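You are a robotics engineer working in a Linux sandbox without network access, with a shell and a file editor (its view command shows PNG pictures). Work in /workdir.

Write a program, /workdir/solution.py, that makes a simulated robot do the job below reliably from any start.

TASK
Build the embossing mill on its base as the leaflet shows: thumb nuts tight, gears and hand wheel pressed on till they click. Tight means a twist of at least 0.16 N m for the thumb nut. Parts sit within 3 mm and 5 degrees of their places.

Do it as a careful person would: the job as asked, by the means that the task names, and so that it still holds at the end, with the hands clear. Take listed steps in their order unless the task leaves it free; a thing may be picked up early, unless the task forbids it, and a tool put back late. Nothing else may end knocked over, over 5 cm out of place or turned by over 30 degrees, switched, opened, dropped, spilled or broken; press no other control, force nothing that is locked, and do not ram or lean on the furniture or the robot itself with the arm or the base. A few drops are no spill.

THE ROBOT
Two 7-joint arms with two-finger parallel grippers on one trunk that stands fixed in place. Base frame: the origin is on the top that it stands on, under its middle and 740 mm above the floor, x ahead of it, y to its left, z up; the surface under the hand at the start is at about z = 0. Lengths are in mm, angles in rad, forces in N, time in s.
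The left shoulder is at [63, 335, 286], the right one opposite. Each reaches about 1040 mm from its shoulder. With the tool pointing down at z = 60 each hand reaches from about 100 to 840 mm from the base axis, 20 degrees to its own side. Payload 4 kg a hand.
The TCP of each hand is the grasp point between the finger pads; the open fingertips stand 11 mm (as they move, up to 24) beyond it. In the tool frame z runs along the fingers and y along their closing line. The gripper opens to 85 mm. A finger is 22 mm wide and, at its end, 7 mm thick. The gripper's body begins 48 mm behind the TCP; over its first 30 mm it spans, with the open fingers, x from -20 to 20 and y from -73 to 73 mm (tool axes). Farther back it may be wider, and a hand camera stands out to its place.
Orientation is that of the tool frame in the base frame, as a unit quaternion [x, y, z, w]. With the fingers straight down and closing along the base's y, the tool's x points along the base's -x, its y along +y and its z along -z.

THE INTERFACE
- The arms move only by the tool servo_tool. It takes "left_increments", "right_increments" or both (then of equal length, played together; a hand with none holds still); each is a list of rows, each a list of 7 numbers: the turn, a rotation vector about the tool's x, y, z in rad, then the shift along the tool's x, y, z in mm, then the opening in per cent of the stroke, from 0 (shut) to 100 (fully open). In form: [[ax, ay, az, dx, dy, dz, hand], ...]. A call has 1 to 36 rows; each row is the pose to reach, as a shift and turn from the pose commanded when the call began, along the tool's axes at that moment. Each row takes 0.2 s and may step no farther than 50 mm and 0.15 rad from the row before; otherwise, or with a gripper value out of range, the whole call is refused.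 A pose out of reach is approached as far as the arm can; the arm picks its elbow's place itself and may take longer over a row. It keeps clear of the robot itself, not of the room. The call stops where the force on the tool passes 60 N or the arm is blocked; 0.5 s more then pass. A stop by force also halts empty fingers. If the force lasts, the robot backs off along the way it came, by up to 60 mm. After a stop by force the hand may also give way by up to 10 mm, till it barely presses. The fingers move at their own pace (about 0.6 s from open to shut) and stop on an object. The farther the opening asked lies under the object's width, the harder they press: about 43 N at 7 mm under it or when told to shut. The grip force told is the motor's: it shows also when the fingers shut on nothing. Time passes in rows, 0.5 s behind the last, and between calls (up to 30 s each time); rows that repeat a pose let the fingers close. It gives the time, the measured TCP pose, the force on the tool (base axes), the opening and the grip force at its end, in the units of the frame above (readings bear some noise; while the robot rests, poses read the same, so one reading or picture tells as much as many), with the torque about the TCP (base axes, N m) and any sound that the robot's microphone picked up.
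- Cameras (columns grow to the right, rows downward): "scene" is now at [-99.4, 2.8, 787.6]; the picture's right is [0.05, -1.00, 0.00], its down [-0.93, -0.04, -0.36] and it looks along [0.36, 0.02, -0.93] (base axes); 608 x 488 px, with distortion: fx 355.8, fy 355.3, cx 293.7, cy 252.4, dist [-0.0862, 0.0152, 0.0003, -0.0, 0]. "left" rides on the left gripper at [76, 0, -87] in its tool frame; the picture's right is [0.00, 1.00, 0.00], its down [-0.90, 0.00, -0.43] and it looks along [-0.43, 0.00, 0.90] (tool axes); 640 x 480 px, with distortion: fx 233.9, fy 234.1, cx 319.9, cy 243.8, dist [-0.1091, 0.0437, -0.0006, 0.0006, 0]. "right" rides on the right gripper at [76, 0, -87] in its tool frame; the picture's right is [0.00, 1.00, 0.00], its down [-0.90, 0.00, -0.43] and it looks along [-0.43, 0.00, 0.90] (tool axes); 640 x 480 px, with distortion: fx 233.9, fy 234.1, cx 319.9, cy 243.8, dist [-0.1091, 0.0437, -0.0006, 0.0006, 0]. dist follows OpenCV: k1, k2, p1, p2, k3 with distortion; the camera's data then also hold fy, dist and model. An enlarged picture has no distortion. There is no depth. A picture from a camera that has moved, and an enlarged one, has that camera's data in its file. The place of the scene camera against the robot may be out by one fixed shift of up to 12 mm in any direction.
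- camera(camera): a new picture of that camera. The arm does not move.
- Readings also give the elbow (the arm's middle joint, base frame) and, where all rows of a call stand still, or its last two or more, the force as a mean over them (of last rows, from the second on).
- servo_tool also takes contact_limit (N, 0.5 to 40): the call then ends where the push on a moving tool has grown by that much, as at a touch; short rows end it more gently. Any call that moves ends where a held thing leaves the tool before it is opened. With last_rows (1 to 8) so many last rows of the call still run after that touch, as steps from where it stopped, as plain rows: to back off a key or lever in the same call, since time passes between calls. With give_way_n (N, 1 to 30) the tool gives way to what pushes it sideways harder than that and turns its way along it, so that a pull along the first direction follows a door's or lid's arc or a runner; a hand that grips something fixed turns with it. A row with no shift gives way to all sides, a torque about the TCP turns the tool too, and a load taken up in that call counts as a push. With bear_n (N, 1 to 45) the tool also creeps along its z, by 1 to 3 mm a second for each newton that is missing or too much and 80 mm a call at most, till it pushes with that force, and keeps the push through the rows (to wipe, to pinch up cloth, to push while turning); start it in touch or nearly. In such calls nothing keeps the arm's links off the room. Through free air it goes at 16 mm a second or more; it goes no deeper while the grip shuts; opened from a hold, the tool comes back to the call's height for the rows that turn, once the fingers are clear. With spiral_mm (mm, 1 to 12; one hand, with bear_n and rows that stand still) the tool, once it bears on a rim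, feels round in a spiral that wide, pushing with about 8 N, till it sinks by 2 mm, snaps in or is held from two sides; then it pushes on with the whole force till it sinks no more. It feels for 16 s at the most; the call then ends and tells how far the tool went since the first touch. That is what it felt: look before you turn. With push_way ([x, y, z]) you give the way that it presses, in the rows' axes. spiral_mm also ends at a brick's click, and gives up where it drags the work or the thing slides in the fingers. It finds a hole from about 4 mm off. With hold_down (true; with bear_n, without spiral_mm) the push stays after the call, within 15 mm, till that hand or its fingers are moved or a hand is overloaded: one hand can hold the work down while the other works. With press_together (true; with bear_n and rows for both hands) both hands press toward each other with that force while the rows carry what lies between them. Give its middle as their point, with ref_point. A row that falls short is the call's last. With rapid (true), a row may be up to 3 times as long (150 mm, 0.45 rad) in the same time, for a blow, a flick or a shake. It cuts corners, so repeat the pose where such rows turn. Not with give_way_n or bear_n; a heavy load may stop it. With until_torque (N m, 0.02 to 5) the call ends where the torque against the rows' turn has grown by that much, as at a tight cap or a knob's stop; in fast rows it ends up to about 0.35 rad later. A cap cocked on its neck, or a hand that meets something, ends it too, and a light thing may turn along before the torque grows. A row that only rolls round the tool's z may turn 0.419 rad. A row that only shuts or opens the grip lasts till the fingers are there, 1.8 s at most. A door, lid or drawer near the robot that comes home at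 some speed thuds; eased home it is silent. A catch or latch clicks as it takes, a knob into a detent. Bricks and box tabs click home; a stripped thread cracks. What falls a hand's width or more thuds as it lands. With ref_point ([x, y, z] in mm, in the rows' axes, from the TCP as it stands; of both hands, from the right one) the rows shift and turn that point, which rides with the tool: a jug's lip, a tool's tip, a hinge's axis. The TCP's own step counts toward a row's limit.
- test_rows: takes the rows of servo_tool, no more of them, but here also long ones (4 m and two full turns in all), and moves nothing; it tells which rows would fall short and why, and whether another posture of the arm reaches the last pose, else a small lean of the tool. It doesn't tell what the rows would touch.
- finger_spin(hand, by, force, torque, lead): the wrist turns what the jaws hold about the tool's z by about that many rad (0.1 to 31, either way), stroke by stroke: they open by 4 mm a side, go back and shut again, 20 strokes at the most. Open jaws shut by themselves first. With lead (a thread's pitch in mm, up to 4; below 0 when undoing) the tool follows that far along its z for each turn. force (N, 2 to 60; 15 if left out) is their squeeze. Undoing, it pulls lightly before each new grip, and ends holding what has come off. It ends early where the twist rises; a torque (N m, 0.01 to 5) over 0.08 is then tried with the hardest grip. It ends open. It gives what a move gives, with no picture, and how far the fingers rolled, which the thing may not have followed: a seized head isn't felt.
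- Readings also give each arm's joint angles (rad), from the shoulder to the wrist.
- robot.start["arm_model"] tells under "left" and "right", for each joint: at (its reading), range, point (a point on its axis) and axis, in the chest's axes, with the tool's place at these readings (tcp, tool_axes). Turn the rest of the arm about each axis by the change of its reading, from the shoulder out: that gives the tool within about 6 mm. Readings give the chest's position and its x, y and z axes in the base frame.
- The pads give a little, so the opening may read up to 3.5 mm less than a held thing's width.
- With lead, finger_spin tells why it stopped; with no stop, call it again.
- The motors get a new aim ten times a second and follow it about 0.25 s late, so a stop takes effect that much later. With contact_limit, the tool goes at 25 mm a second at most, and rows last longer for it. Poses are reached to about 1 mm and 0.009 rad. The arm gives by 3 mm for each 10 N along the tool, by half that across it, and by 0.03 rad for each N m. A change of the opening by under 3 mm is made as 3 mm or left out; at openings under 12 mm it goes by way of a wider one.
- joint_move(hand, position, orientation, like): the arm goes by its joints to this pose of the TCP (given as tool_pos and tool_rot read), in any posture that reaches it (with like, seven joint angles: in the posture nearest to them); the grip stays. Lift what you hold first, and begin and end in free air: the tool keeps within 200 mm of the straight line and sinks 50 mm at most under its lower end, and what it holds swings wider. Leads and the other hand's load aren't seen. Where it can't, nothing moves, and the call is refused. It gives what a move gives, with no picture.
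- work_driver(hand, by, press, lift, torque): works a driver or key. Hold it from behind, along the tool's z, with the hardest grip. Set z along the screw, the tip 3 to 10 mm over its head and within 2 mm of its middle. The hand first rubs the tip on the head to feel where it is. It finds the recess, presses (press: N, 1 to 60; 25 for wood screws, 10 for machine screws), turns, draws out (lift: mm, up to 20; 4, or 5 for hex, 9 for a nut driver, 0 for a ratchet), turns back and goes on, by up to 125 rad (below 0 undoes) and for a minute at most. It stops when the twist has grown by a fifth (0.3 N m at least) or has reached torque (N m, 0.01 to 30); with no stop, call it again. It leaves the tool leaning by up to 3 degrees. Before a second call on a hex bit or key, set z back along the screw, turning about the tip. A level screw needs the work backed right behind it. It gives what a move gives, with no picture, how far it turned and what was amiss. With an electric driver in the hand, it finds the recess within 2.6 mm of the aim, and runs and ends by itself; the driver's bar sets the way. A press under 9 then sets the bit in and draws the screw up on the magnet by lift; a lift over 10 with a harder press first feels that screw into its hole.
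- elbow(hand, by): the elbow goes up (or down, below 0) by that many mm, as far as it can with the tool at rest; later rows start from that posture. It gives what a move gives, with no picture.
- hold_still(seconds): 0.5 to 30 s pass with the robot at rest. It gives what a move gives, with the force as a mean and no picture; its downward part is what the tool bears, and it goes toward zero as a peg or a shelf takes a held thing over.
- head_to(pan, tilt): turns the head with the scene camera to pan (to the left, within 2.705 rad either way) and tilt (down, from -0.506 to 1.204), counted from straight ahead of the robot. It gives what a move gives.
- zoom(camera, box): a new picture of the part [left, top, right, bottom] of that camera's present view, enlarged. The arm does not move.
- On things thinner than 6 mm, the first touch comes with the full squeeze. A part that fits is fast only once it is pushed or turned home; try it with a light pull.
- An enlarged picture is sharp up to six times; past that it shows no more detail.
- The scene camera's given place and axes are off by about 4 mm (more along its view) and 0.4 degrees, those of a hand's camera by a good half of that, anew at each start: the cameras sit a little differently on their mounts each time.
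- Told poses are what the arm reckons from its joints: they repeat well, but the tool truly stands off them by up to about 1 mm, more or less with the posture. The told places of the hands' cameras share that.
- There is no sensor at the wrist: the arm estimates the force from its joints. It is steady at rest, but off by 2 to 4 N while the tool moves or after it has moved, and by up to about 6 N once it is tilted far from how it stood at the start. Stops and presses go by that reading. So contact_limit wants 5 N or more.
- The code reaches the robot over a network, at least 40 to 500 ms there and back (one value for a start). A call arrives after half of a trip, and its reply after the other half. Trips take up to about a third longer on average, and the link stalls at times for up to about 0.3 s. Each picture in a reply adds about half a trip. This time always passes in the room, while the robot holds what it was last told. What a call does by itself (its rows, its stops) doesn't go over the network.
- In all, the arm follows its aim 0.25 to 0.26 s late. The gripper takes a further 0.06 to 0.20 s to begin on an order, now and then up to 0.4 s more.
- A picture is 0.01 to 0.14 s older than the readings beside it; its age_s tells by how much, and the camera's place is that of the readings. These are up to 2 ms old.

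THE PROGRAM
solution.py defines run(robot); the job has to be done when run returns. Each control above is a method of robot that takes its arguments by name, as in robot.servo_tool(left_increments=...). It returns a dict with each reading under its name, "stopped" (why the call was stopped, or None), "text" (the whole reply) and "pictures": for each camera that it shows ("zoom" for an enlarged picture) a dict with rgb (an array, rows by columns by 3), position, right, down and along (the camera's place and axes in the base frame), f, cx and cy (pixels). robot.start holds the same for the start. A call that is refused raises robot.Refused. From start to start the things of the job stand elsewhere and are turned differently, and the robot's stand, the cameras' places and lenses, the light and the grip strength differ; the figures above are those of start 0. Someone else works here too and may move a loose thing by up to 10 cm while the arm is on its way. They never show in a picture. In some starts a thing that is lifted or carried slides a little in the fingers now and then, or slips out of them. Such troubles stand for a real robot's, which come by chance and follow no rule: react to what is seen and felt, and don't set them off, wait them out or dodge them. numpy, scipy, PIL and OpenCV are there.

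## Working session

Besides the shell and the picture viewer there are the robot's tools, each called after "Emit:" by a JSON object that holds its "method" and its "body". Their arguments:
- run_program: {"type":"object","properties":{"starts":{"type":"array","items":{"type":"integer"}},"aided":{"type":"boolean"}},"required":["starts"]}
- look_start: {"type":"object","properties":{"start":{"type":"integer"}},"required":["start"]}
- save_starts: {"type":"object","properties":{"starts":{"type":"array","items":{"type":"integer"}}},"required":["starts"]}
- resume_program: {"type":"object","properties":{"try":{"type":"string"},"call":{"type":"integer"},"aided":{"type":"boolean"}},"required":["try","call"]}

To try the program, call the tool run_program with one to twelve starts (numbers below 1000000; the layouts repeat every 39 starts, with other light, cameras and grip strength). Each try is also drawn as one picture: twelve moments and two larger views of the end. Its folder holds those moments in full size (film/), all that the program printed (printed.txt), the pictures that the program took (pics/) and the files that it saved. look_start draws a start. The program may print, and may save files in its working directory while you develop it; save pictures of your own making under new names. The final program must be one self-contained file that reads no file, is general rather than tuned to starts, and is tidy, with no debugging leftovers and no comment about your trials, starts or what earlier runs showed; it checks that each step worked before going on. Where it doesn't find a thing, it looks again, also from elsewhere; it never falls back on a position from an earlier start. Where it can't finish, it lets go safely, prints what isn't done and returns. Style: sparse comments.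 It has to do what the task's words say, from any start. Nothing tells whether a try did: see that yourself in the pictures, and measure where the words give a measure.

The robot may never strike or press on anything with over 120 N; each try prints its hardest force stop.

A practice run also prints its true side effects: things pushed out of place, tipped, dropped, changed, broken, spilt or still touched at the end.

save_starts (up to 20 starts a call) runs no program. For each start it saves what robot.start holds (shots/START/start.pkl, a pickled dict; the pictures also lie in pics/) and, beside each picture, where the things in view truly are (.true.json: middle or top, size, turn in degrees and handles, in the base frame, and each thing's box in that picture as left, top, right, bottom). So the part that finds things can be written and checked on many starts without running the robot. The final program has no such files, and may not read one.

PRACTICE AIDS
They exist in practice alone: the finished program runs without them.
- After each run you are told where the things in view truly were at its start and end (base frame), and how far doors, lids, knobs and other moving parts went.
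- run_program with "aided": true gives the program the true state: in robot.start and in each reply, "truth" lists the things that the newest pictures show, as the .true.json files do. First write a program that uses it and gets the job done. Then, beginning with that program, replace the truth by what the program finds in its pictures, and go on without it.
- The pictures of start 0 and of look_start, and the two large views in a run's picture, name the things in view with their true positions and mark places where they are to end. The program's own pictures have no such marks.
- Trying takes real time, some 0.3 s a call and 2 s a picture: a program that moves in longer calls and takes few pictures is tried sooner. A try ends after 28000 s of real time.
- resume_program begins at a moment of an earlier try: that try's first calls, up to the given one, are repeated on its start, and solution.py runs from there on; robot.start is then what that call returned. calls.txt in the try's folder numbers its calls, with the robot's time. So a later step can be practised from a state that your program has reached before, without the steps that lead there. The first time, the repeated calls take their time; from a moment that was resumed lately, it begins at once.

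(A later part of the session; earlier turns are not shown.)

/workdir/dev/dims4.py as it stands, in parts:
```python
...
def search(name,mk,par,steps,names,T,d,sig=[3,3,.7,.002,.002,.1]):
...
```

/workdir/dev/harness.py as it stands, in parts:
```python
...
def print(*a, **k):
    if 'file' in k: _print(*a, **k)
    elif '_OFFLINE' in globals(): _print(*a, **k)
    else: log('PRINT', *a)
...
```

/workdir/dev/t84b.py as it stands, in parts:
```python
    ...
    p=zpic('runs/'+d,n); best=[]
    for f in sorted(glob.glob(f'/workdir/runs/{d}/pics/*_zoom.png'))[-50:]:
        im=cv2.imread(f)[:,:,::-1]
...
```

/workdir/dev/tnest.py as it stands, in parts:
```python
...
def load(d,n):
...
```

```bash
cd /workdir; ls runs/045_start246 runs/045_start246/film; ls runs/045_start246/pics | tail -5; tail -5 runs/045_start246/calls.txt; python3 -c "
from PIL import Image
import glob
for f in sorted(glob.glob('runs/045_start246/film/*')): print(f, Image.open(f).size)"
```

```text
runs/045_start246:
calls.txt
film
film.png
pics
printed.txt
solution.py

runs/045_start246/film:
00_0s.png
01_47s.png
02_121s.png
03_259s.png
04_402s.png
05_643s.png
06_890s.png
07_1157s.png
08_1437s.png
09_1903s.png
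10_2453s.png
11_2916s.png
984_zoom.png
995_zoom.json
995_zoom.png
999_zoom.json
999_zoom.png
1142 2907.8 s servo_tool
1143 2909.0 s servo_tool
1144 2911.4 s servo_tool
1145 2913.8 s servo_tool
1146 2915.7 s servo_tool
runs/045_start246/film/00_0s.png (640, 400)
runs/045_start246/film/01_47s.png (640, 400)
runs/045_start246/film/02_121s.png (640, 400)
runs/045_start246/film/03_259s.png (640, 400)
runs/045_start246/film/04_402s.png (640, 400)
runs/045_start246/film/05_643s.png (640, 400)
runs/045_start246/film/06_890s.png (640, 400)
runs/045_start246/film/07_1157s.png (640, 400)
runs/045_start246/film/08_1437s.png (640, 400)
runs/045_start246/film/09_1903s.png (640, 400)
runs/045_start246/film/10_2453s.png (640, 400)
runs/045_start246/film/11_2916s.png (640, 400)
```

View /workdir/runs/045_start246/film.png

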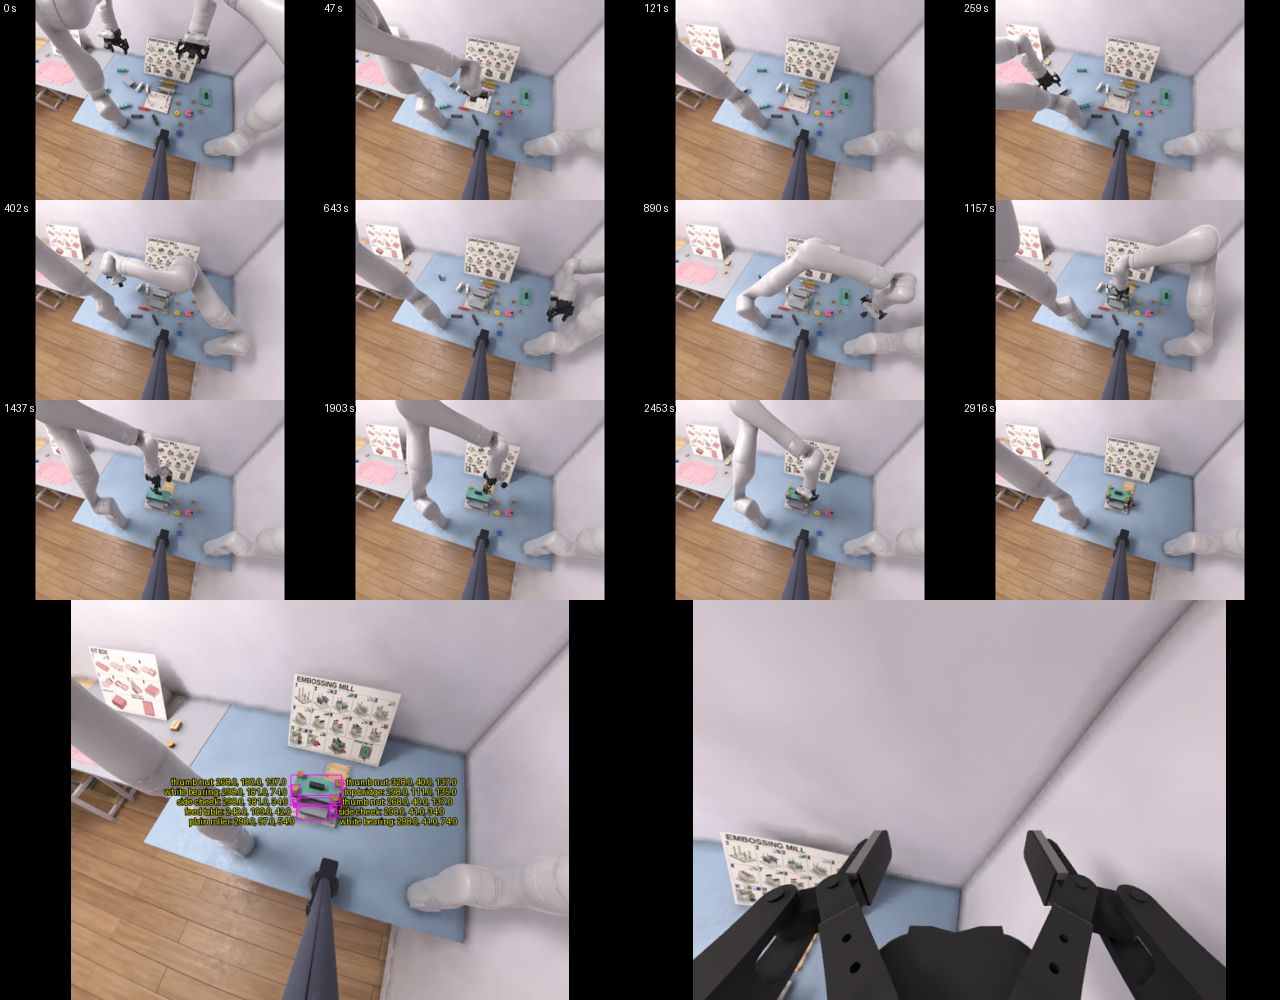

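```bash
cd /workdir && cat > dev/ends.py <<'E'
import sys,glob,re,numpy as np,cv2
run=sys.argv[1]; A=[];B=[]
for d in sorted(glob.glob(f'runs/{run}_start*')):
    s=d.split('start')[1]
    im=cv2.imread(sorted(glob.glob(d+'/film/*'))[-1])
    hsv=cv2.cvtColor(im,cv2.COLOR_BGR2HSV); m=((hsv[...,0]>70)&(hsv[...,0]<95)&(hsv[...,1]>60)).astype(np.float32)
    m=cv2.blur(m,(25,25)); y,x=np.unravel_index(m.argmax(),m.shape)
    c=cv2.resize(cv2.getRectSubPix(im,(130,100),(float(x+8),float(y+12))),(416,320),interpolation=cv2.INTER_CUBIC)
    cv2.putText(c,s,(5,22),0,0.8,(0,0,255),2); A.append(c)
    z=sorted(glob.glob(d+'/pics/*_zoom.png'),key=lambda f:int(re.search(r'(\d+)_zoom',f)[1]))[-1]
    c=cv2.resize(cv2.imread(z),(416,320),interpolation=cv2.INTER_AREA); cv2.putText(c,s,(5,22),0,0.8,(0,0,255),2); B.append(c)
for n,L in (('ends',A),('lastzoom',B)):
    L+= [0*L[0]]*(-len(L)%4)
    cv2.imwrite(f'view/{n}_{run}.jpg',np.vstack([np.hstack(L[i:i+4]) for i in range(0,len(L),4)]))
E
python3 dev/ends.py 045
```

```text
(no output)
```

View /workdir/view/ends_045.jpg

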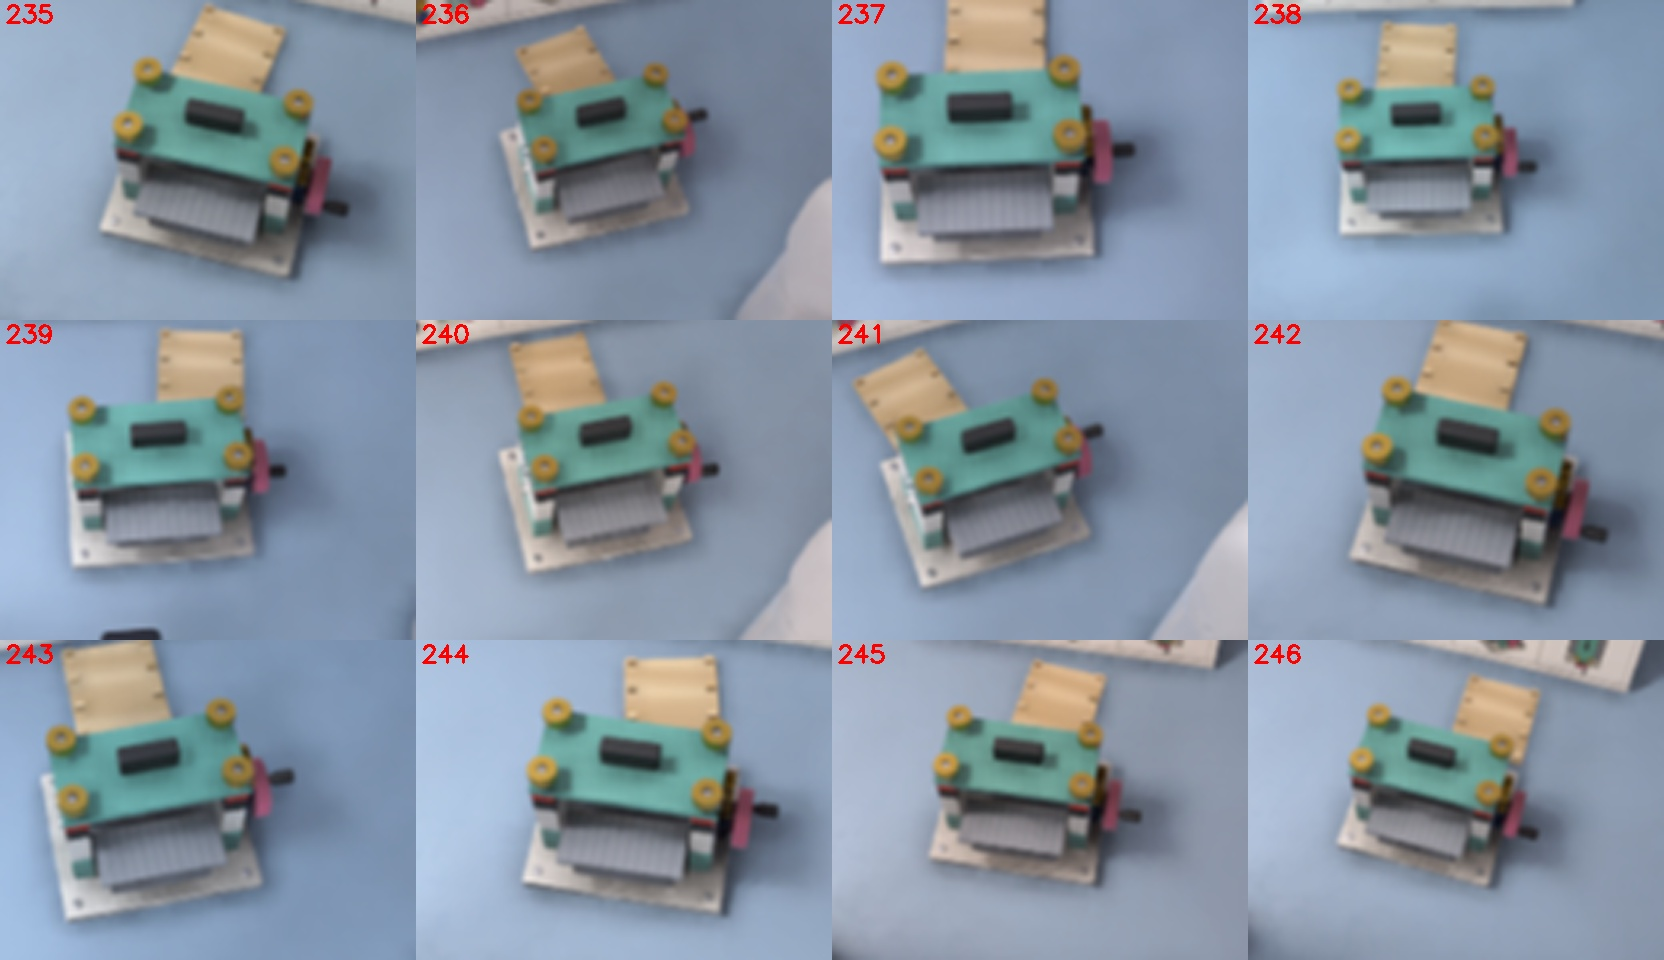

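View /workdir/view/lastzoom_045.jpg

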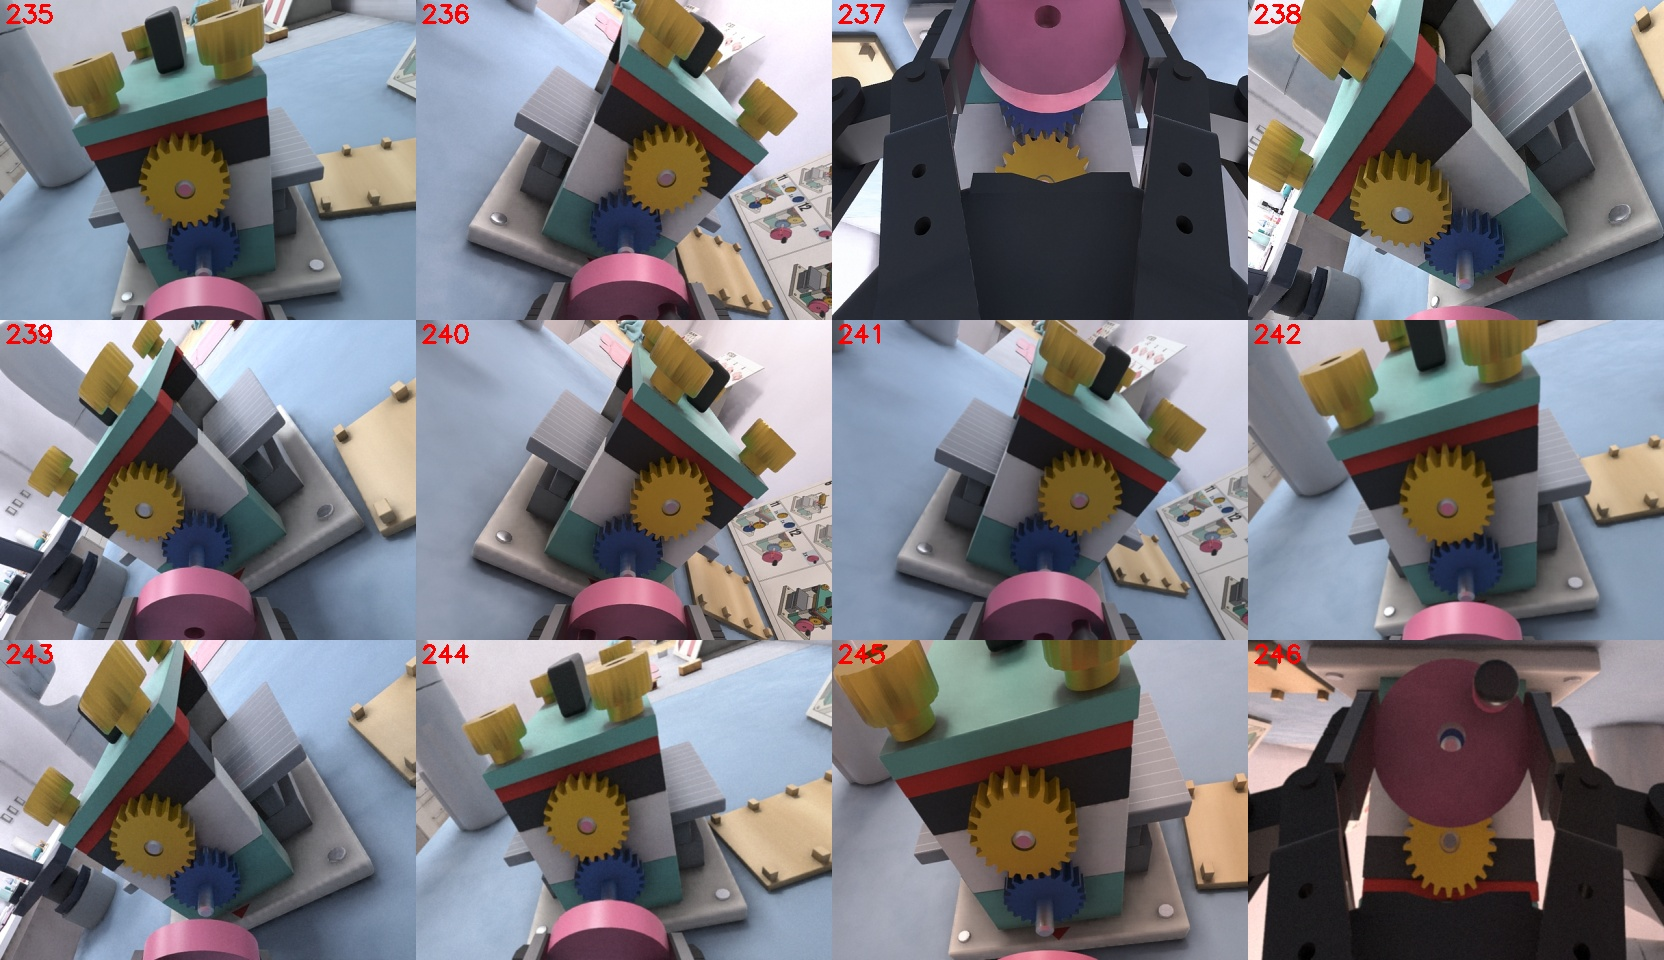

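```bash
cd /workdir && python3 - <<'E'
import glob,re,json,cv2,numpy as np
d='runs/045_start246'
fs=sorted(glob.glob(d+'/pics/*_zoom.png'),key=lambda f:int(re.search(r'(\d+)_zoom',f)[1]))
t={int(l.split()[0]):l.split()[1] for l in open(d+'/calls.txt') if l.split()[0].isdigit()}
for f in fs:
    n=int(re.search(r'(\d+)_zoom',f)[1])
    if 60<n<640:
        j=json.load(open(f[:-3]+'json')); print(n,t.get(n),np.round(j['position']).astype(int).tolist(),end=' | ')
E
```

```text
63 113.6 [438, 472, 230] | 68 120.8 [437, 472, 143] | 72 121.2 [348, 190, 196] | 73 152.2 [348, 190, 196] | 79 166.6 [348, 187, 196] | 83 169.7 [-94, 20, 794] | 84 188.1 [-94, 20, 794] | 85 188.2 [-94, 20, 794] | 86 194.2 [-94, 20, 794] | 87 195.4 [-94, 20, 794] | 88 195.4 [-94, 20, 794] | 93 213.1 [334, 179, 382] | 94 213.1 [334, 179, 382] | 97 222.4 [380, 179, 381] | 99 223.8 [310, 218, 382] | 101 225.3 [312, 139, 382] | 104 245.8 [211, 111, 320] | 105 247.7 [211, 111, 320] | 107 249.9 [256, 111, 320] | 109 251.2 [188, 150, 320] | 112 262.2 [188, 72, 321] | 115 268.7 [385, 320, 319] | 116 270.2 [385, 319, 319] | 118 271.4 [431, 320, 319] | 120 277.8 [362, 358, 319] | 123 279.7 [363, 280, 319] | 126 283.7 [176, 525, 321] | 127 283.8 [176, 525, 321] | 129 289.9 [220, 526, 322] | 131 292.4 [154, 564, 320] | 133 294.8 [199, 563, 321] | 138 302.2 [288, 536, 236] | 142 308.5 [295, 549, 144] | 146 319.6 [246, 42, 198] | 147 321.4 [246, 42, 198] | 152 328.3 [247, 42, 199] | 156 333.6 [532, 450, 228] | 164 354.6 [550, 459, 326] | 165 356.0 [550, 459, 326] | 168 361.3 [595, 458, 326] | 170 366.5 [527, 498, 326] | 172 372.6 [527, 420, 326] | 175 375.1 [588, 369, 226] | 180 383.6 [588, 369, 142] | 183 389.8 [372, 40, 302] | 184 389.9 [372, 40, 302] | 191 398.3 [372, 41, 306] | 201 415.3 [181, 346, 250] | 205 423.1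 [183, 346, 163] | 210 428.4 [374, 496, 185] | 215 440.6 [325, 400, 75] | 222 468.0 [243, 347, 227] | 223 469.9 [243, 347, 227] | 226 476.2 [289, 346, 227] | 238 493.8 [497, 527, 326] | 239 495.2 [497, 527, 326] | 242 503.6 [542, 527, 325] | 244 506.3 [474, 566, 327] | 246 507.7 [474, 488, 326] | 249 509.3 [-94, 20, 794] | 250 513.9 [-94, 20, 794] | 251 513.9 [-94, 20, 794] | 252 516.8 [-94, 20, 794] | 253 518.0 [-94, 20, 794] | 254 518.1 [-94, 20, 794] | 258 521.0 [369, 86, 381] | 259 530.5 [369, 86, 381] | 261 532.5 [414, 85, 380] | 263 533.8 [346, 125, 381] | 265 535.2 [345, 46, 382] | 267 536.7 [458, 427, 319] | 268 543.4 [458, 427, 319] | 270 545.0 [503, 426, 320] | 273 547.7 [435, 467, 320] | 275 549.2 [436, 388, 319] | 277 550.4 [212, 496, 321] | 278 553.9 [212, 495, 321] | 280 557.2 [257, 495, 321] | 282 558.5 [189, 535, 321] | 284 559.9 [189, 457, 321] | 286 561.4 [633, 391, 321] | 287 573.0 [633, 391, 321] | 289 575.4 [678, 391, 321] | 291 576.6 [611, 430, 321] | 294 579.5 [611, 352, 322] | 296 584.7 [457, 599, 319] | 297 587.0 [458, 599, 319] | 299 588.8 [503, 599, 320] | 301 593.3 [434, 638, 319] | 303 594.8 [435, 560, 319] | 306 596.3 [257, 447, 285] | 307 602.8 [257, 447, 285] | 309 607.5 [303, 446, 284] | 312 611.8 [234, 486, 285] | 314 614.8 [280, 485, 286] | 316 619.4 [422, 383, 321] | 317 619.4 [421, 383, 321] | 319 624.7 [466, 382, 321] | 321 625.9 [398, 422, 321] | 323 627.4 [399, 344, 321] | 325 636.0 [602, 448, 282] | 326 638.2 [601, 448, 282] | 328 641.2 [579, 487, 282] | 331 644.2 [579, 409, 282] | 333 645.7 [624, 487, 282] | 337 650.1 [140, -51, 320] | 338 651.5 [140, -52, 320] | 340 654.2 [186, -51, 320] | 342 655.4 [118, -12, 321] | 344 660.7 [163, -13, 321] | 356 677.5 [617, -204, 320] | 357 677.6 [617, -204, 320] | 359 681.5 [594, -244, 321]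 | 361 683.0 [573, -204, 320] | 363 684.4 [640, -244, 319] | 368 694.4 [328, -355, 222] | 369 694.5 [328, -355, 222] | 372 697.4 [373, -354, 222] | 374 703.1 [306, -316, 221] | 376 706.0 [351, -317, 221] | 382 710.2 [590, -295, 221] | 383 719.6 [590, -295, 221] | 385 723.1 [634, -295, 221] | 387 724.4 [567, -256, 220] | 389 725.9 [568, -334, 221] | 398 739.1 [405, 568, 321] | 399 739.1 [405, 568, 321] | 401 740.6 [451, 568, 321] | 403 745.1 [382, 607, 321] | 405 748.7 [382, 529, 321] | 407 750.1 [158, 637, 321] | 408 750.2 [158, 637, 321] | 410 751.6 [204, 636, 321] | 412 759.8 [135, 675, 321] | 414 763.1 [134, 598, 322] | 416 764.6 [581, 639, 320] | 417 764.6 [581, 639, 320] | 419 766.1 [626, 639, 320] | 421 780.6 [559, 678, 320] | 423 784.0 [558, 600, 320] | 426 786.7 [404, 362, 321] | 427 786.7 [404, 362, 321] | 429 788.2 [449, 362, 321] | 431 794.6 [382, 401, 321] | 433 802.3 [382, 323, 322] | 436 803.8 [328, 412, 284] | 437 805.2 [328, 412, 283] | 439 820.2 [373, 412, 284] | 441 824.6 [306, 451, 284] | 443 825.9 [306, 374, 284] | 445 827.3 [667, 381, 321] | 446 828.7 [666, 381, 321] | 448 836.1 [644, 420, 321] | 450 842.1 [644, 341, 321] | 452 843.3 [689, 421, 320] | 455 846.1 [422, 657, 322] | 456 846.1 [422, 657, 322] | 458 847.6 [467, 657, 322] | 460 858.5 [398, 696, 322] | 462 862.1 [400, 618, 322] | 465 868.1 [139, 139, 320] | 466 869.6 [139, 139, 320] | 468 871.1 [184, 139, 321] | 470 885.0 [116, 178, 319] | 472 890.1 [116, 100, 319] | 474 891.4 [490, -102, 321] | 475 892.8 [490, -102, 321] | 478 894.1 [535, -101, 321] | 480 906.0 [467, -63, 321] | 482 912.2 [468, -141, 321] | 484 917.3 [244, -101, 321] | 485 918.5 [244, -102, 321] | 487 919.9 [289, -102, 320] | 489 921.4 [222, -62, 321] | 491 932.0 [222, -141, 322] | 495 937.7 [68, 554, 321] | 496 939.1 [68,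 554, 321] | 499 940.6 [112, 554, 321] | 501 948.0 [46, 593, 321] | 503 951.7 [46, 515, 321] | 507 954.7 [464, -164, 284] | 508 954.8 [464, -164, 284] | 510 963.0 [509, -164, 284] | 512 967.4 [441, -125, 284] | 514 969.0 [441, -204, 283] | 516 971.3 [186, -264, 284] | 517 971.4 [186, -264, 284] | 520 974.1 [232, -264, 284] | 522 981.0 [164, -224, 284] | 524 986.1 [209, -225, 284] | 529 993.6 [552, -102, 222] | 530 997.3 [552, -102, 222] | 532 998.6 [597, -102, 222] | 534 1000.1 [529, -63, 221] | 536 1001.3 [529, -141, 222] | 538 1006.8 [476, 224, 320] | 539 1008.0 [476, 224, 320] | 542 1010.6 [521, 224, 319] | 544 1013.7 [454, 262, 321] | 546 1015.2 [454, 185, 319] | 548 1016.6 [588, 520, 223] | 549 1016.7 [588, 520, 223] | 551 1021.1 [632, 519, 224] | 553 1024.2 [566, 559, 223] | 555 1026.1 [566, 480, 223] | 561 1030.1 [-63, -113, 319] | 562 1034.4 [-63, -113, 320] | 564 1038.3 [-18, -114, 320] | 566 1041.5 [-85, -152, 319] | 568 1046.1 [-108, -114, 320] | 577 1061.3 [603, -223, 282] | 578 1062.3 [603, -223, 282] | 580 1068.0 [580, -184, 282] | 582 1072.8 [580, -262, 283] | 584 1076.7 [559, -223, 283] | 590 1090.8 [327, -321, 221] | 591 1094.0 [328, -321, 221] | 593 1098.3 [373, -320, 221] | 595 1102.0 [305, -282, 221] | 597 1104.5 [305, -361, 222] | 602 1113.8 [83, 108, 284] | 603 1115.3 [83, 108, 284] | 605 1117.7 [128, 108, 284] | 607 1128.9 [59, 69, 283] | 609 1131.7 [38, 108, 284] | 616 1152.3 [536, -295, 283] | 617 1152.3 [536, -295, 283] | 619 1154.2 [582, -295, 283] | 621 1157.1 [513, -256, 283] | 623 1158.1 [514, -334, 283] | 632 1171.8 [407, 482, 248] | 636 1175.5 [407, 482, 166] | 
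```

```bash
cd /workdir && cat > dev/pm.py <<'E'
import sys,cv2,numpy as np
cols=int(sys.argv[1]); L=[]
for a in sys.argv[2:]:
    r,ns=a.split(':')
    for n in ns.split(','):
        import glob
        f=[f for f in (f'runs/{r}/pics/{int(n):03d}_zoom.png',) ][0]
        c=cv2.resize(cv2.imread(f),(420,320),interpolation=cv2.INTER_AREA); cv2.putText(c,n,(5,22),0,0.8,(0,0,255),2); L.append(c)
L+=[0*L[0]]*(-len(L)%cols)
cv2.imwrite('view/a.jpg',np.vstack([np.hstack(L[i:i+cols]) for i in range(0,len(L),cols)]))
E
python3 dev/pm.py 4 045_start246:72,73,79,84,93,138,201,205,210,215,222,238,250,267,632,636; cat runs/045_start246/printed.txt
```

```text
the fingers did not close on the side cheek; trying again
the right arm fell short: None; trying again
the right arm fell short: None; trying again
the blue gear left the fingers; trying again
the blue gear left the fingers; trying again
The mill is built.
```

View /workdir/view/a.jpg

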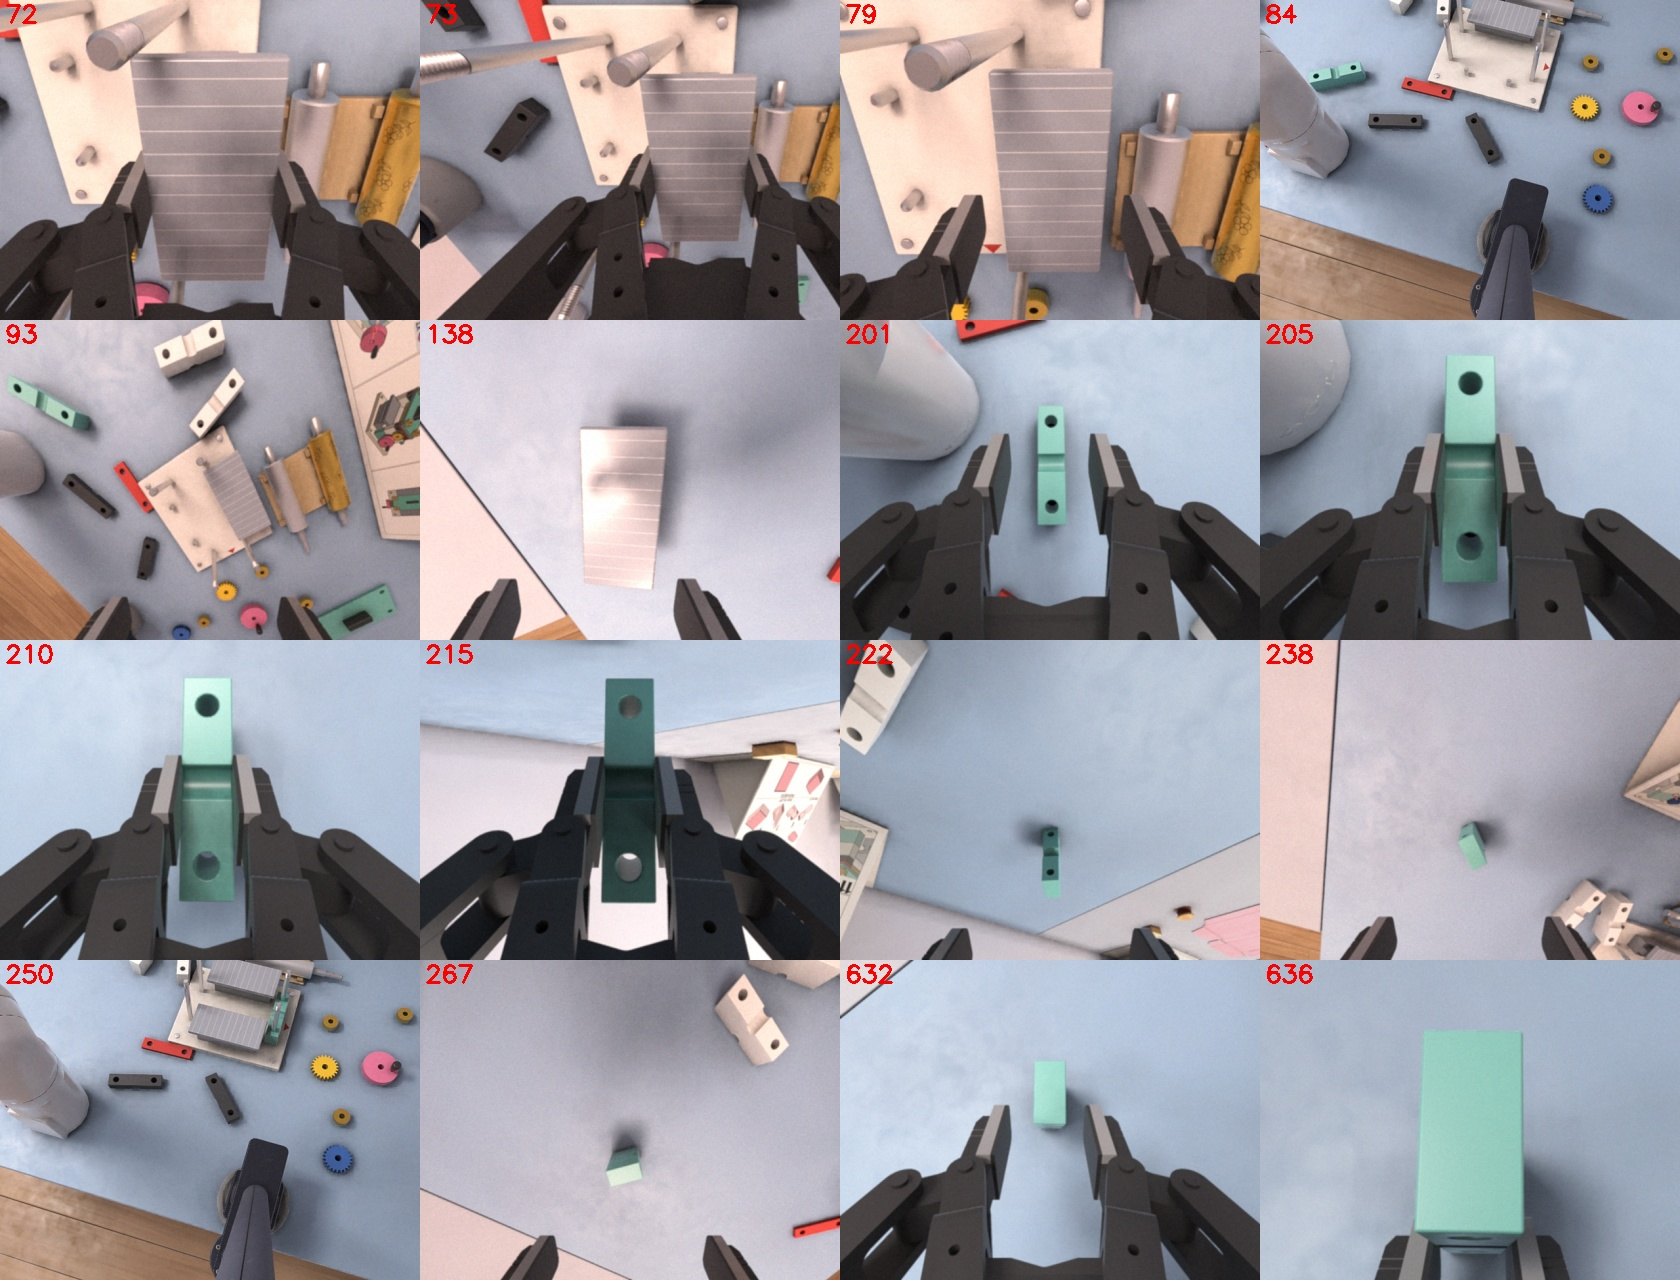

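```bash
cd /workdir && grep -c "fell short" runs/0{33,34,35,37,39,43,44}_start*/log.txt | grep -v ":0"; for f in $(grep -l "fell short" runs/0{35,37,39,43,44}_start*/log.txt); do echo "#### $f"; grep -B7 "PRINT.*fell short" $f | grep -v zoom | cut -c1-260 | head -40; done | head -150
```

```text
runs/033_start60/log.txt:1
runs/035_start84/log.txt:16
runs/035_start95/log.txt:2
runs/037_start125/log.txt:1
runs/037_start137/log.txt:1
runs/039_start173/log.txt:2
runs/043_start214/log.txt:1
#### runs/035_start84/log.txt
[363 1358s r2561] servo_tool right 1 {'contact_limit': 9} [178.5, -528.8, 28.1] gap 56.4 F [2.1, 0.2, 1.2] err [-0.7  0.7 -0.1 -0.2 -0.3 -0.1]  
[364 1359s r2563] servo_tool right 1 {'contact_limit': 40} [179.6, -528.9, 28.2] gap 39.2 F [2.5, 1.0, 1.7] err [ 0.4  0.6  0.   0.   0.1 -0.1]  
[365 1359s r2564] sight_load 0.96 moved [-1.18 -0.59  1.67] [0.02 0.59 0.01] at [-1.22 -0.47 21.54]
[366 1369s r2579] PRINT LEAN r: 121 N
[366 1369s r2579] servo_tool right 36 {} [256.9, -345.5, 90.2] gap 39.2 F [1.6, 1.5, -1.5] err [0. 0. 0. 0. 0. 0.] STOP stopped in row 30 (right hand): the arm was blocked (upper arm on something outside); the commanded pose is now the measured one 
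[366 1369s r2579]    text: right joints allow a turn about the tool's z of: [4.538, -3.316] | the right upper arm leant on something, up to 125 N | hardest press of base, trunk or arm so far: 121 N | stops so far: 1 | stopped in row 30 (right hand): the arm wa
[366 1369s r2579] PRINT the right arm fell short: stopped in row 30 (right hand): the arm was blocked (upper arm on something outside); the commanded pose is now the measured one; trying again
[367 1369s r2580] sight_load 0.94 moved [1.17 0.87 0.64] [ 0.03 -0.1   0.12] at [-0.05  0.4  22.18]
[368 1370s r2582] PRINT LEAN r: 124 N
[368 1370s r2582] servo_tool right 2 {} [257.2, -343.5, 94.8] gap 39.2 F [1.0, 2.5, -2.7] err [ 0.  0.  0.  0.  0. -0.] STOP stopped in row 2 (right hand): the arm was blocked (upper arm on something outside); the commanded pose is now the measured one 
[368 1370s r2582]    text: right joints allow a turn about the tool's z of: [4.538, -3.316] | the right upper arm leant on something, up to 127 N | hardest press of base, trunk or arm so far: 124 N | stops so far: 2 | stopped in row 2 (right hand): the arm was
[368 1370s r2582] PRINT the right arm fell short: stopped in row 2 (right hand): the arm was blocked (upper arm on something outside); the commanded pose is now the measured one; trying again
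[369 1370s r2583] sight_load 0.95 moved [-0.33 -0.37  0.07] [ 0.03 -0.09 -0.14] at [-0.38  0.02 22.25]
[370 1371s r2585] PRINT LEAN r: 140 N
[370 1371s r2585] servo_tool right 2 {} [256.2, -338.5, 106.2] gap 39.2 F [0.8, -0.2, -3.2] err [ 0.  0.  0.  0. -0.  0.] STOP stopped in row 2 (right hand): the arm was blocked (upper arm on something outside); the commanded pose is now the measured one 
[370 1371s r2585]    text: right joints allow a turn about the tool's z of: [4.538, -3.316] | the right upper arm leant on something, up to 144 N | hardest press of base, trunk or arm so far: 140 N | stops so far: 3 | stopped in row 2 (right hand): the arm was
[370 1371s r2585] PRINT the right arm fell short: stopped in row 2 (right hand): the arm was blocked (upper arm on something outside); the commanded pose is now the measured one; trying again
[371 1371s r2586] sight_load 0.94 moved [ 0.3  -0.02 -0.07] [0.08 0.09 0.05] at [-0.07  0.   22.18]
[372 1373s r2588] PRINT LEAN r: 154 N
[372 1373s r2588] servo_tool right 2 {} [257.2, -334.3, 117.0] gap 39.2 F [0.2, 0.1, -3.2] err [ 0.  0.  0.  0. -0.  0.] STOP stopped in row 2 (right hand): the arm was blocked (upper arm on something outside); the commanded pose is now the measured one 
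[372 1373s r2588]    text: right joints allow a turn about the tool's z of: [4.538, -3.316] | the right upper arm leant on something, up to 159 N | hardest press of base, trunk or arm so far: 154 N | stops so far: 4 | stopped in row 2 (right hand): the arm was
[372 1373s r2588] PRINT the right arm fell short: stopped in row 2 (right hand): the arm was blocked (upper arm on something outside); the commanded pose is now the measured one; trying again
[373 1373s r2589] sight_load 0.95 moved [0.24 0.35 0.04] [-0.01 -0.01  0.03] at [ 0.16  0.35 22.22]
[374 1374s r2592] servo_tool right 2 {} [259.6, -334.6, 118.3] gap 39.2 F [0.6, 1.2, -2.8] err [ 0.  0.  0.  0. -0.  0.] STOP stopped in row 2 (right hand): the arm was blocked (upper arm on something outside); the commanded pose is now the measured one 
[374 1374s r2592]    text: right joints allow a turn about the tool's z of: [4.538, -3.316] | the right upper arm leant on something, up to 103 N | hardest press of base, trunk or arm so far: 154 N | stops so far: 5 | stopped in row 2 (right hand): the arm was
[374 1374s r2592] PRINT the right arm fell short: stopped in row 2 (right hand): the arm was blocked (upper arm on something outside); the commanded pose is now the measured one; trying again
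[375 1374s r2593] sight_load 0.94 moved [-0.74 -0.09 -0.05] [-0.   -0.03 -0.04] at [-0.58  0.25 22.17]
[376 1375s r2595] servo_tool right 2 {} [261.1, -333.7, 119.4] gap 39.2 F [0.5, 0.6, -2.8] err [ 0.  0.  0.  0.  0. -0.] STOP stopped in row 2 (right hand): the arm was blocked (upper arm on something outside); the commanded pose is now the measured one 
[376 1375s r2595]    text: right joints allow a turn about the tool's z of: [4.712, -3.316] | the right upper arm leant on something, up to 97 N | hardest press of base, trunk or arm so far: 154 N | stops so far: 6 | stopped in row 2 (right hand): the arm was 
[376 1375s r2595] PRINT the right arm fell short: stopped in row 2 (right hand): the arm was blocked (upper arm on something outside); the commanded pose is now the measured one; trying again
[377 1375s r2596] sight_load 0.94 moved [ 0.49 -0.23  0.08] [-0.03  0.05  0.05] at [-0.09  0.03 22.25]
[378 1376s r2597] servo_tool right 2 {} [262.8, -332.6, 121.1] gap 39.2 F [0.5, -1.0, -2.6] err [ 0.  0.  0. -0.  0.  0.] STOP stopped in row 2 (right hand): the arm was blocked (upper arm on something outside); the commanded pose is now the measured one 
[378 1376s r2597]    text: right joints allow a turn about the tool's z of: [4.712, -3.316] | the right upper arm leant on something, up to 95 N | hardest press of base, trunk or arm so far: 154 N | stops so far: 7 | stopped in row 2 (right hand): the arm was 
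[378 1376s r2597] PRINT the right arm fell short: stopped in row 2 (right hand): the arm was blocked (upper arm on something outside); the commanded pose is now the measured one; trying again
[379 1376s r2598] sight_load 0.95 moved [-0.32  0.05 -0.23] [-0.03 -0.02 -0.  ] at [-0.41  0.07 22.02]
[380 1378s r2600] servo_tool right 2 {} [263.3, -332.4, 121.5] gap 39.2 F [1.2, -1.0, -3.0] err [ 0.  0.  0.  0. -0.  0.] STOP stopped in row 2 (right hand): the arm was blocked (upper arm on something outside); the commanded pose is now the measured one 
[380 1378s r2600]    text: right joints allow a turn about the tool's z of: [4.712, -3.316] | the right upper arm leant on something, up to 85 N | hardest press of base, trunk or arm so far: 154 N | stops so far: 8 | stopped in row 2 (right hand): the arm was 
[380 1378s r2600] PRINT the right arm fell short: stopped in row 2 (right hand): the arm was blocked (upper arm on something outside); the commanded pose is now the measured one; trying again
[381 1378s r2601] sight_load 0.95 moved [-0.01  0.24  0.17] [-0.03 -0.06  0.02] at [-0.42  0.31 22.19]
[382 1379s r2603] servo_tool right 2 {} [262.9, -332.7, 122.0] gap 39.2 F [0.6, -1.0, -3.0] err [ 0.  0.  0.  0.  0. -0.] STOP stopped in row 2 (right hand): the arm was blocked (upper arm on something outside); the commanded pose is now the measured one 
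#### runs/035_start95/log.txt
[364 1280s r2495] servo_tool left 1 {'contact_limit': 40} [328.2, -60.2, 190.7] gap 41.9 F [0.3, -1.3, -0.6] err [-0.4 -0.2  0.2 -0.  -0.  -0. ]  
[365 1288s r2502] servo_tool left 35 {} [146.8, -339.2, 114.2] gap 41.9 F [1.0, -2.3, -1.7] err [ 1.3 -0.2 -0.9  0.1  0.1  0.2]  
[366 1288s r2504] update 4  [('thumb nut', 135.0, -343.7, 8.7, 0, 'r0t0', 1.7)]
[366 1288s r2506] choose ('thumb nut', 'left', 3.48, 'grasp', array([  9.93,   2.66,  30.62, 164.91,  21.71, -55.19]), 'tilt', 37, 'open', 41.6, 'rel', 0.0, array([-30., -70., 128.])) (1.8s)
[367 1291s r2508] servo_tool left 2 {} [145.9, -339.9, 98.8] gap 41.9 F [-1.4, -5.0, -0.1] err [ 2.1  1.  47.7  0.1  0.2  0.6]  
[368 1292s r2509] servo_tool left 3 {'contact_limit': 20} [145.8, -339.7, 98.3] gap 41.9 F [-1.5, -5.2, -0.4] err [ 2.8  2.4 95.8  0.1  0.2  0.7]  
[368 1292s r2509] PRINT the left arm fell short: None; trying again
--
[381 1304s r2533] trace thumb nut 4 [(135.4, -343.4, 8.8, 'r0t0', 1.64)] (6s)
[381 1304s r2537] choose ('thumb nut', 'right', 5.22, 'grasp', array([  8.71,   2.33,  29.48, 159.81,  21.04, -66.25]), 'tilt', 45, 'open', 41.6, 'rel', 0.0, array([-30., -70., 128.])) (3.1s)
[382 1320s r2550] servo_tool left 25 {} [525.9, 329.4, 793.3] gap 85.1 F [3.2, -1.9, 3.2] err [-4.4  5.1 29.8  0.2  0.1  0.8]  
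[383 1321s r2551] servo_tool right 1 {'contact_limit': 40} [526.7, -327.5, 794.2] gap 41.3 F [-2.8, 0.5, 2.9] err [ 1.4  0.9  0.2 -0.1  0.1  0.1]  
[384 1326s r2556] servo_tool right 23 {} [146.2, -336.7, 129.3] gap 41.3 F [1.1, 0.2, -0.8] err [ 2.8  4.1 15.7 -0.2  0.4  0.2]  
[385 1327s r2557] servo_tool right 2 {'contact_limit': 20} [146.6, -336.5, 129.6] gap 41.3 F [0.9, 0.4, -0.8] err [ 5.2  8.6 31.  -0.1  0.3  0.3]  
[385 1327s r2557] PRINT the right arm fell short: None; trying another way
#### runs/037_start125/log.txt
[623 1839s r3047] servo_tool right 3 {} [194.3, 1.7, 319.8] gap 38.4 F [-2.1, -0.8, 0.3] err [-3.  12.2 -0.5  0.1 -0.5 -0.3]  
[624 1841s r3049] servo_tool right 3 {} [281.3, 11.6, 308.4] gap 38.4 F [-1.5, -2.3, 1.5] err [-2.3 11.4 -0.4  0.5 -0.6 -0.6]  
[625 1842s r3051] servo_tool right 3 {} [370.8, -2.0, 296.3] gap 38.4 F [-1.7, -2.3, 0.6] err [-2.5 10.8 -0.   0.3 -0.4 -0.3]  
[626 1843s r3053] servo_tool right 3 {} [459.0, -41.8, 283.2] gap 38.4 F [-1.9, -1.9, 1.0] err [-2.3 10.3  0.9  0.4 -0.2 -0.3]  
[627 1845s r3056] servo_tool right 3 {} [535.4, -110.9, 348.8] gap 38.4 F [0.1, -2.6, 1.5] err [-3.8  9.3  0.8  0.3 -0.5 -0.3]  
[628 1846s r3059] servo_tool right 3 {} [573.7, -199.8, 434.9] gap 38.4 F [-0.8, -6.7, 3.3] err [-4.2  5.1  7.4  0.6 -1.1 -0.8]  
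[629 1847s r3061] servo_tool right 2 {'contact_limit': 20} [574.2, -201.4, 440.1] gap 38.4 F [-1.4, -11.1, 17.3] err [-2.7  0.  19.4  0.5 -2.4 -1.5]  
[629 1847s r3061] PRINT the right arm fell short: None; trying again
#### runs/037_start137/log.txt
[586 1710s r2955] sight_load 0.79 moved [ 0.95 -0.19 -0.71] [-6.53 29.24  4.25] at [10.05  1.14  8.4 ]
[587 1710s r2958] sight_seat (array([-0.21,  0.68, -1.21, -0.01,  0.06,  0.02]), 'part', array([ -0.11, -10.4 ,  40.37, -29.36,   1.8 ,   7.09])) (3.1s)
[588 1715s r2963] PRINT LEAN ar: 44 N
[588 1715s r2963] servo_tool right 6 {} [299.4, -25.8, 66.7] gap 53.3 F [1.2, 0.6, 1.9] err [ 0.  0.  0. -0.  0. -0.] STOP stopped in row 5 (right hand): the arm was blocked (upper arm on something outside); the commanded pose is now the measured one 
[588 1715s r2963]    text: right joints allow a turn about the tool's z of: [2.443, -6.283] | the right upper arm leant on something, up to 57 N | hardest press of base, trunk or arm so far: 44 N | stops so far: 1 | stopped in row 5 (right hand): the arm was b
[588 1715s r2963] PRINT the right arm fell short: stopped in row 5 (right hand): the arm was blocked (upper arm on something outside); the commanded pose is now the measured one; trying again
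#### runs/039_start173/log.txt
[706 2017s r4776] choose ('thumb nut', 'left', 4.76, 'grasp', array([  6.09,   1.63,  30.33, 164.92,  21.71, -55.17]), 'tilt', 37, 'open', 41.6, 'rel', 0.0, array([-30., -70., 128.])) (2.2s)
[707 2021s r4779] servo_tool left 1 {'contact_limit': 40} [327.7, -60.6, 191.0] gap 41.0 F [0.4, 0.5, -2.1] err [-0.6 -0.4  0.1  0.  -0.  -0. ]  
[708 2024s r4782] servo_tool left 12 {} [272.0, -135.1, 174.0] gap 41.0 F [1.1, 0.9, 0.2] err [-0.4 -0.  -0.1  0.2 -0.3 -0.1]  
[709 2027s r4785] servo_tool left 10 {} [218.5, -230.0, 180.0] gap 41.0 F [1.2, -0.1, -0.2] err [-0.7 -0.4  0.   0.  -0.   0.1]  
[710 2030s r4788] servo_tool left 9 {} [146.9, -329.6, 156.7] gap 41.0 F [-1.5, 0.5, -0.9] err [-1.   0.2 -1.   0.1 -0.1 -0.1]  
[711 2031s r4789] servo_tool left 3 {} [144.7, -336.9, 133.3] gap 41.0 F [0.0, 0.0, 0.2] err [ 1.5  5.2 17.   0.  -0.3 -0.1]  
[712 2032s r4791] servo_tool left 2 {'contact_limit': 20} [144.7, -336.9, 133.3] gap 41.0 F [0.0, 0.1, 0.4] err [ 4.1 10.1 35.   0.  -0.5 -0.2]  
[712 2032s r4791] PRINT the left arm fell short: None; trying another way
--
[714 2040s r4803] servo_tool left 9 {} [582.5, 16.5, 578.8] gap 41.0 F [-0.5, -0.9, -3.3] err [ 2.5 10.2 36.3 -0.3 -0.2 -0.1]  
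[715 2043s r4806] servo_tool left 11 {} [523.0, 327.4, 795.5] gap 41.0 F [0.2, -0.8, -2.1] err [ 0.9 10.  35.7 -0.3 -0.4 -0.3]  
[716 2045s r4807] servo_tool right 1 {'contact_limit': 40} [525.2, -327.7, 795.0] gap 41.0 F [1.4, -0.2, 0.8] err [-1.9 -0.9 -0.1  0.2  0.1 -0.3]  
[717 2047s r4810] servo_tool right 7 {} [536.1, -288.2, 496.2] gap 41.0 F [-0.7, 0.6, 0.5] err [-2.4 -0.  -0.1  0.3 -0.  -0.6]  
[718 2049s r4813] servo_tool right 8 {} [322.5, -295.0, 232.6] gap 41.0 F [-0.9, -1.5, 1.2] err [-2.9  2.3 -0.2  0.1 -0.3 -0.6]  
[719 2051s r4815] servo_tool right 8 {} [146.3, -336.6, 132.9] gap 41.0 F [-2.3, -1.2, 1.6] err [-1.1  8.8 17.5  0.3  0.2 -0.7]  
[720 2052s r4816] servo_tool right 2 {'contact_limit': 20} [146.5, -336.4, 133.1] gap 41.0 F [-2.4, -1.7, 1.4] err [ 0.6 13.7 36.3  0.6  0.5 -0.7]  
[720 2052s r4816] PRINT the right arm fell short: None; trying another way
#### runs/043_start214/log.txt
[567 1371s r2972] servo_tool left 4 {} [278.1, -104.9, 195.5] gap 25.2 F [-2.3, 0.1, 7.7] err [-2.2 -0.2  3.2 -0.3  0.3 -0.2]  
[568 1371s r2974] sight_load 0.91 moved [-0.65  0.17 -0.71] [ 0.05 -1.58 -0.02] at [ 2.83 -0.79 21.79]
[569 1371s r2977] sight_seat (array([ 0.15, -0.11,  0.04, -0.  , -0.  ,  0.  ]), 'part', array([ 0.16, -0.65, 37.  , -1.7 ,  0.11,  0.13])) (2.8s)
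[570 1373s r2987] servo_tool left 3 {} [278.3, -105.1, 188.7] gap 24.8 F [-2.4, 5.1, 24.6] err [-1.9 -0.2 12.2 -0.8  0.4 -0.1]  
[571 1374s r2998] servo_tool left 2 {'contact_limit': 20} [277.4, -104.7, 167.9] gap 24.8 F [-1.4, -0.2, 1.3] err [-2.4  0.1  0.5  0.2  0.4  0. ]  
[571 1374s r2998] PRINT the left arm fell short: None; trying again
```

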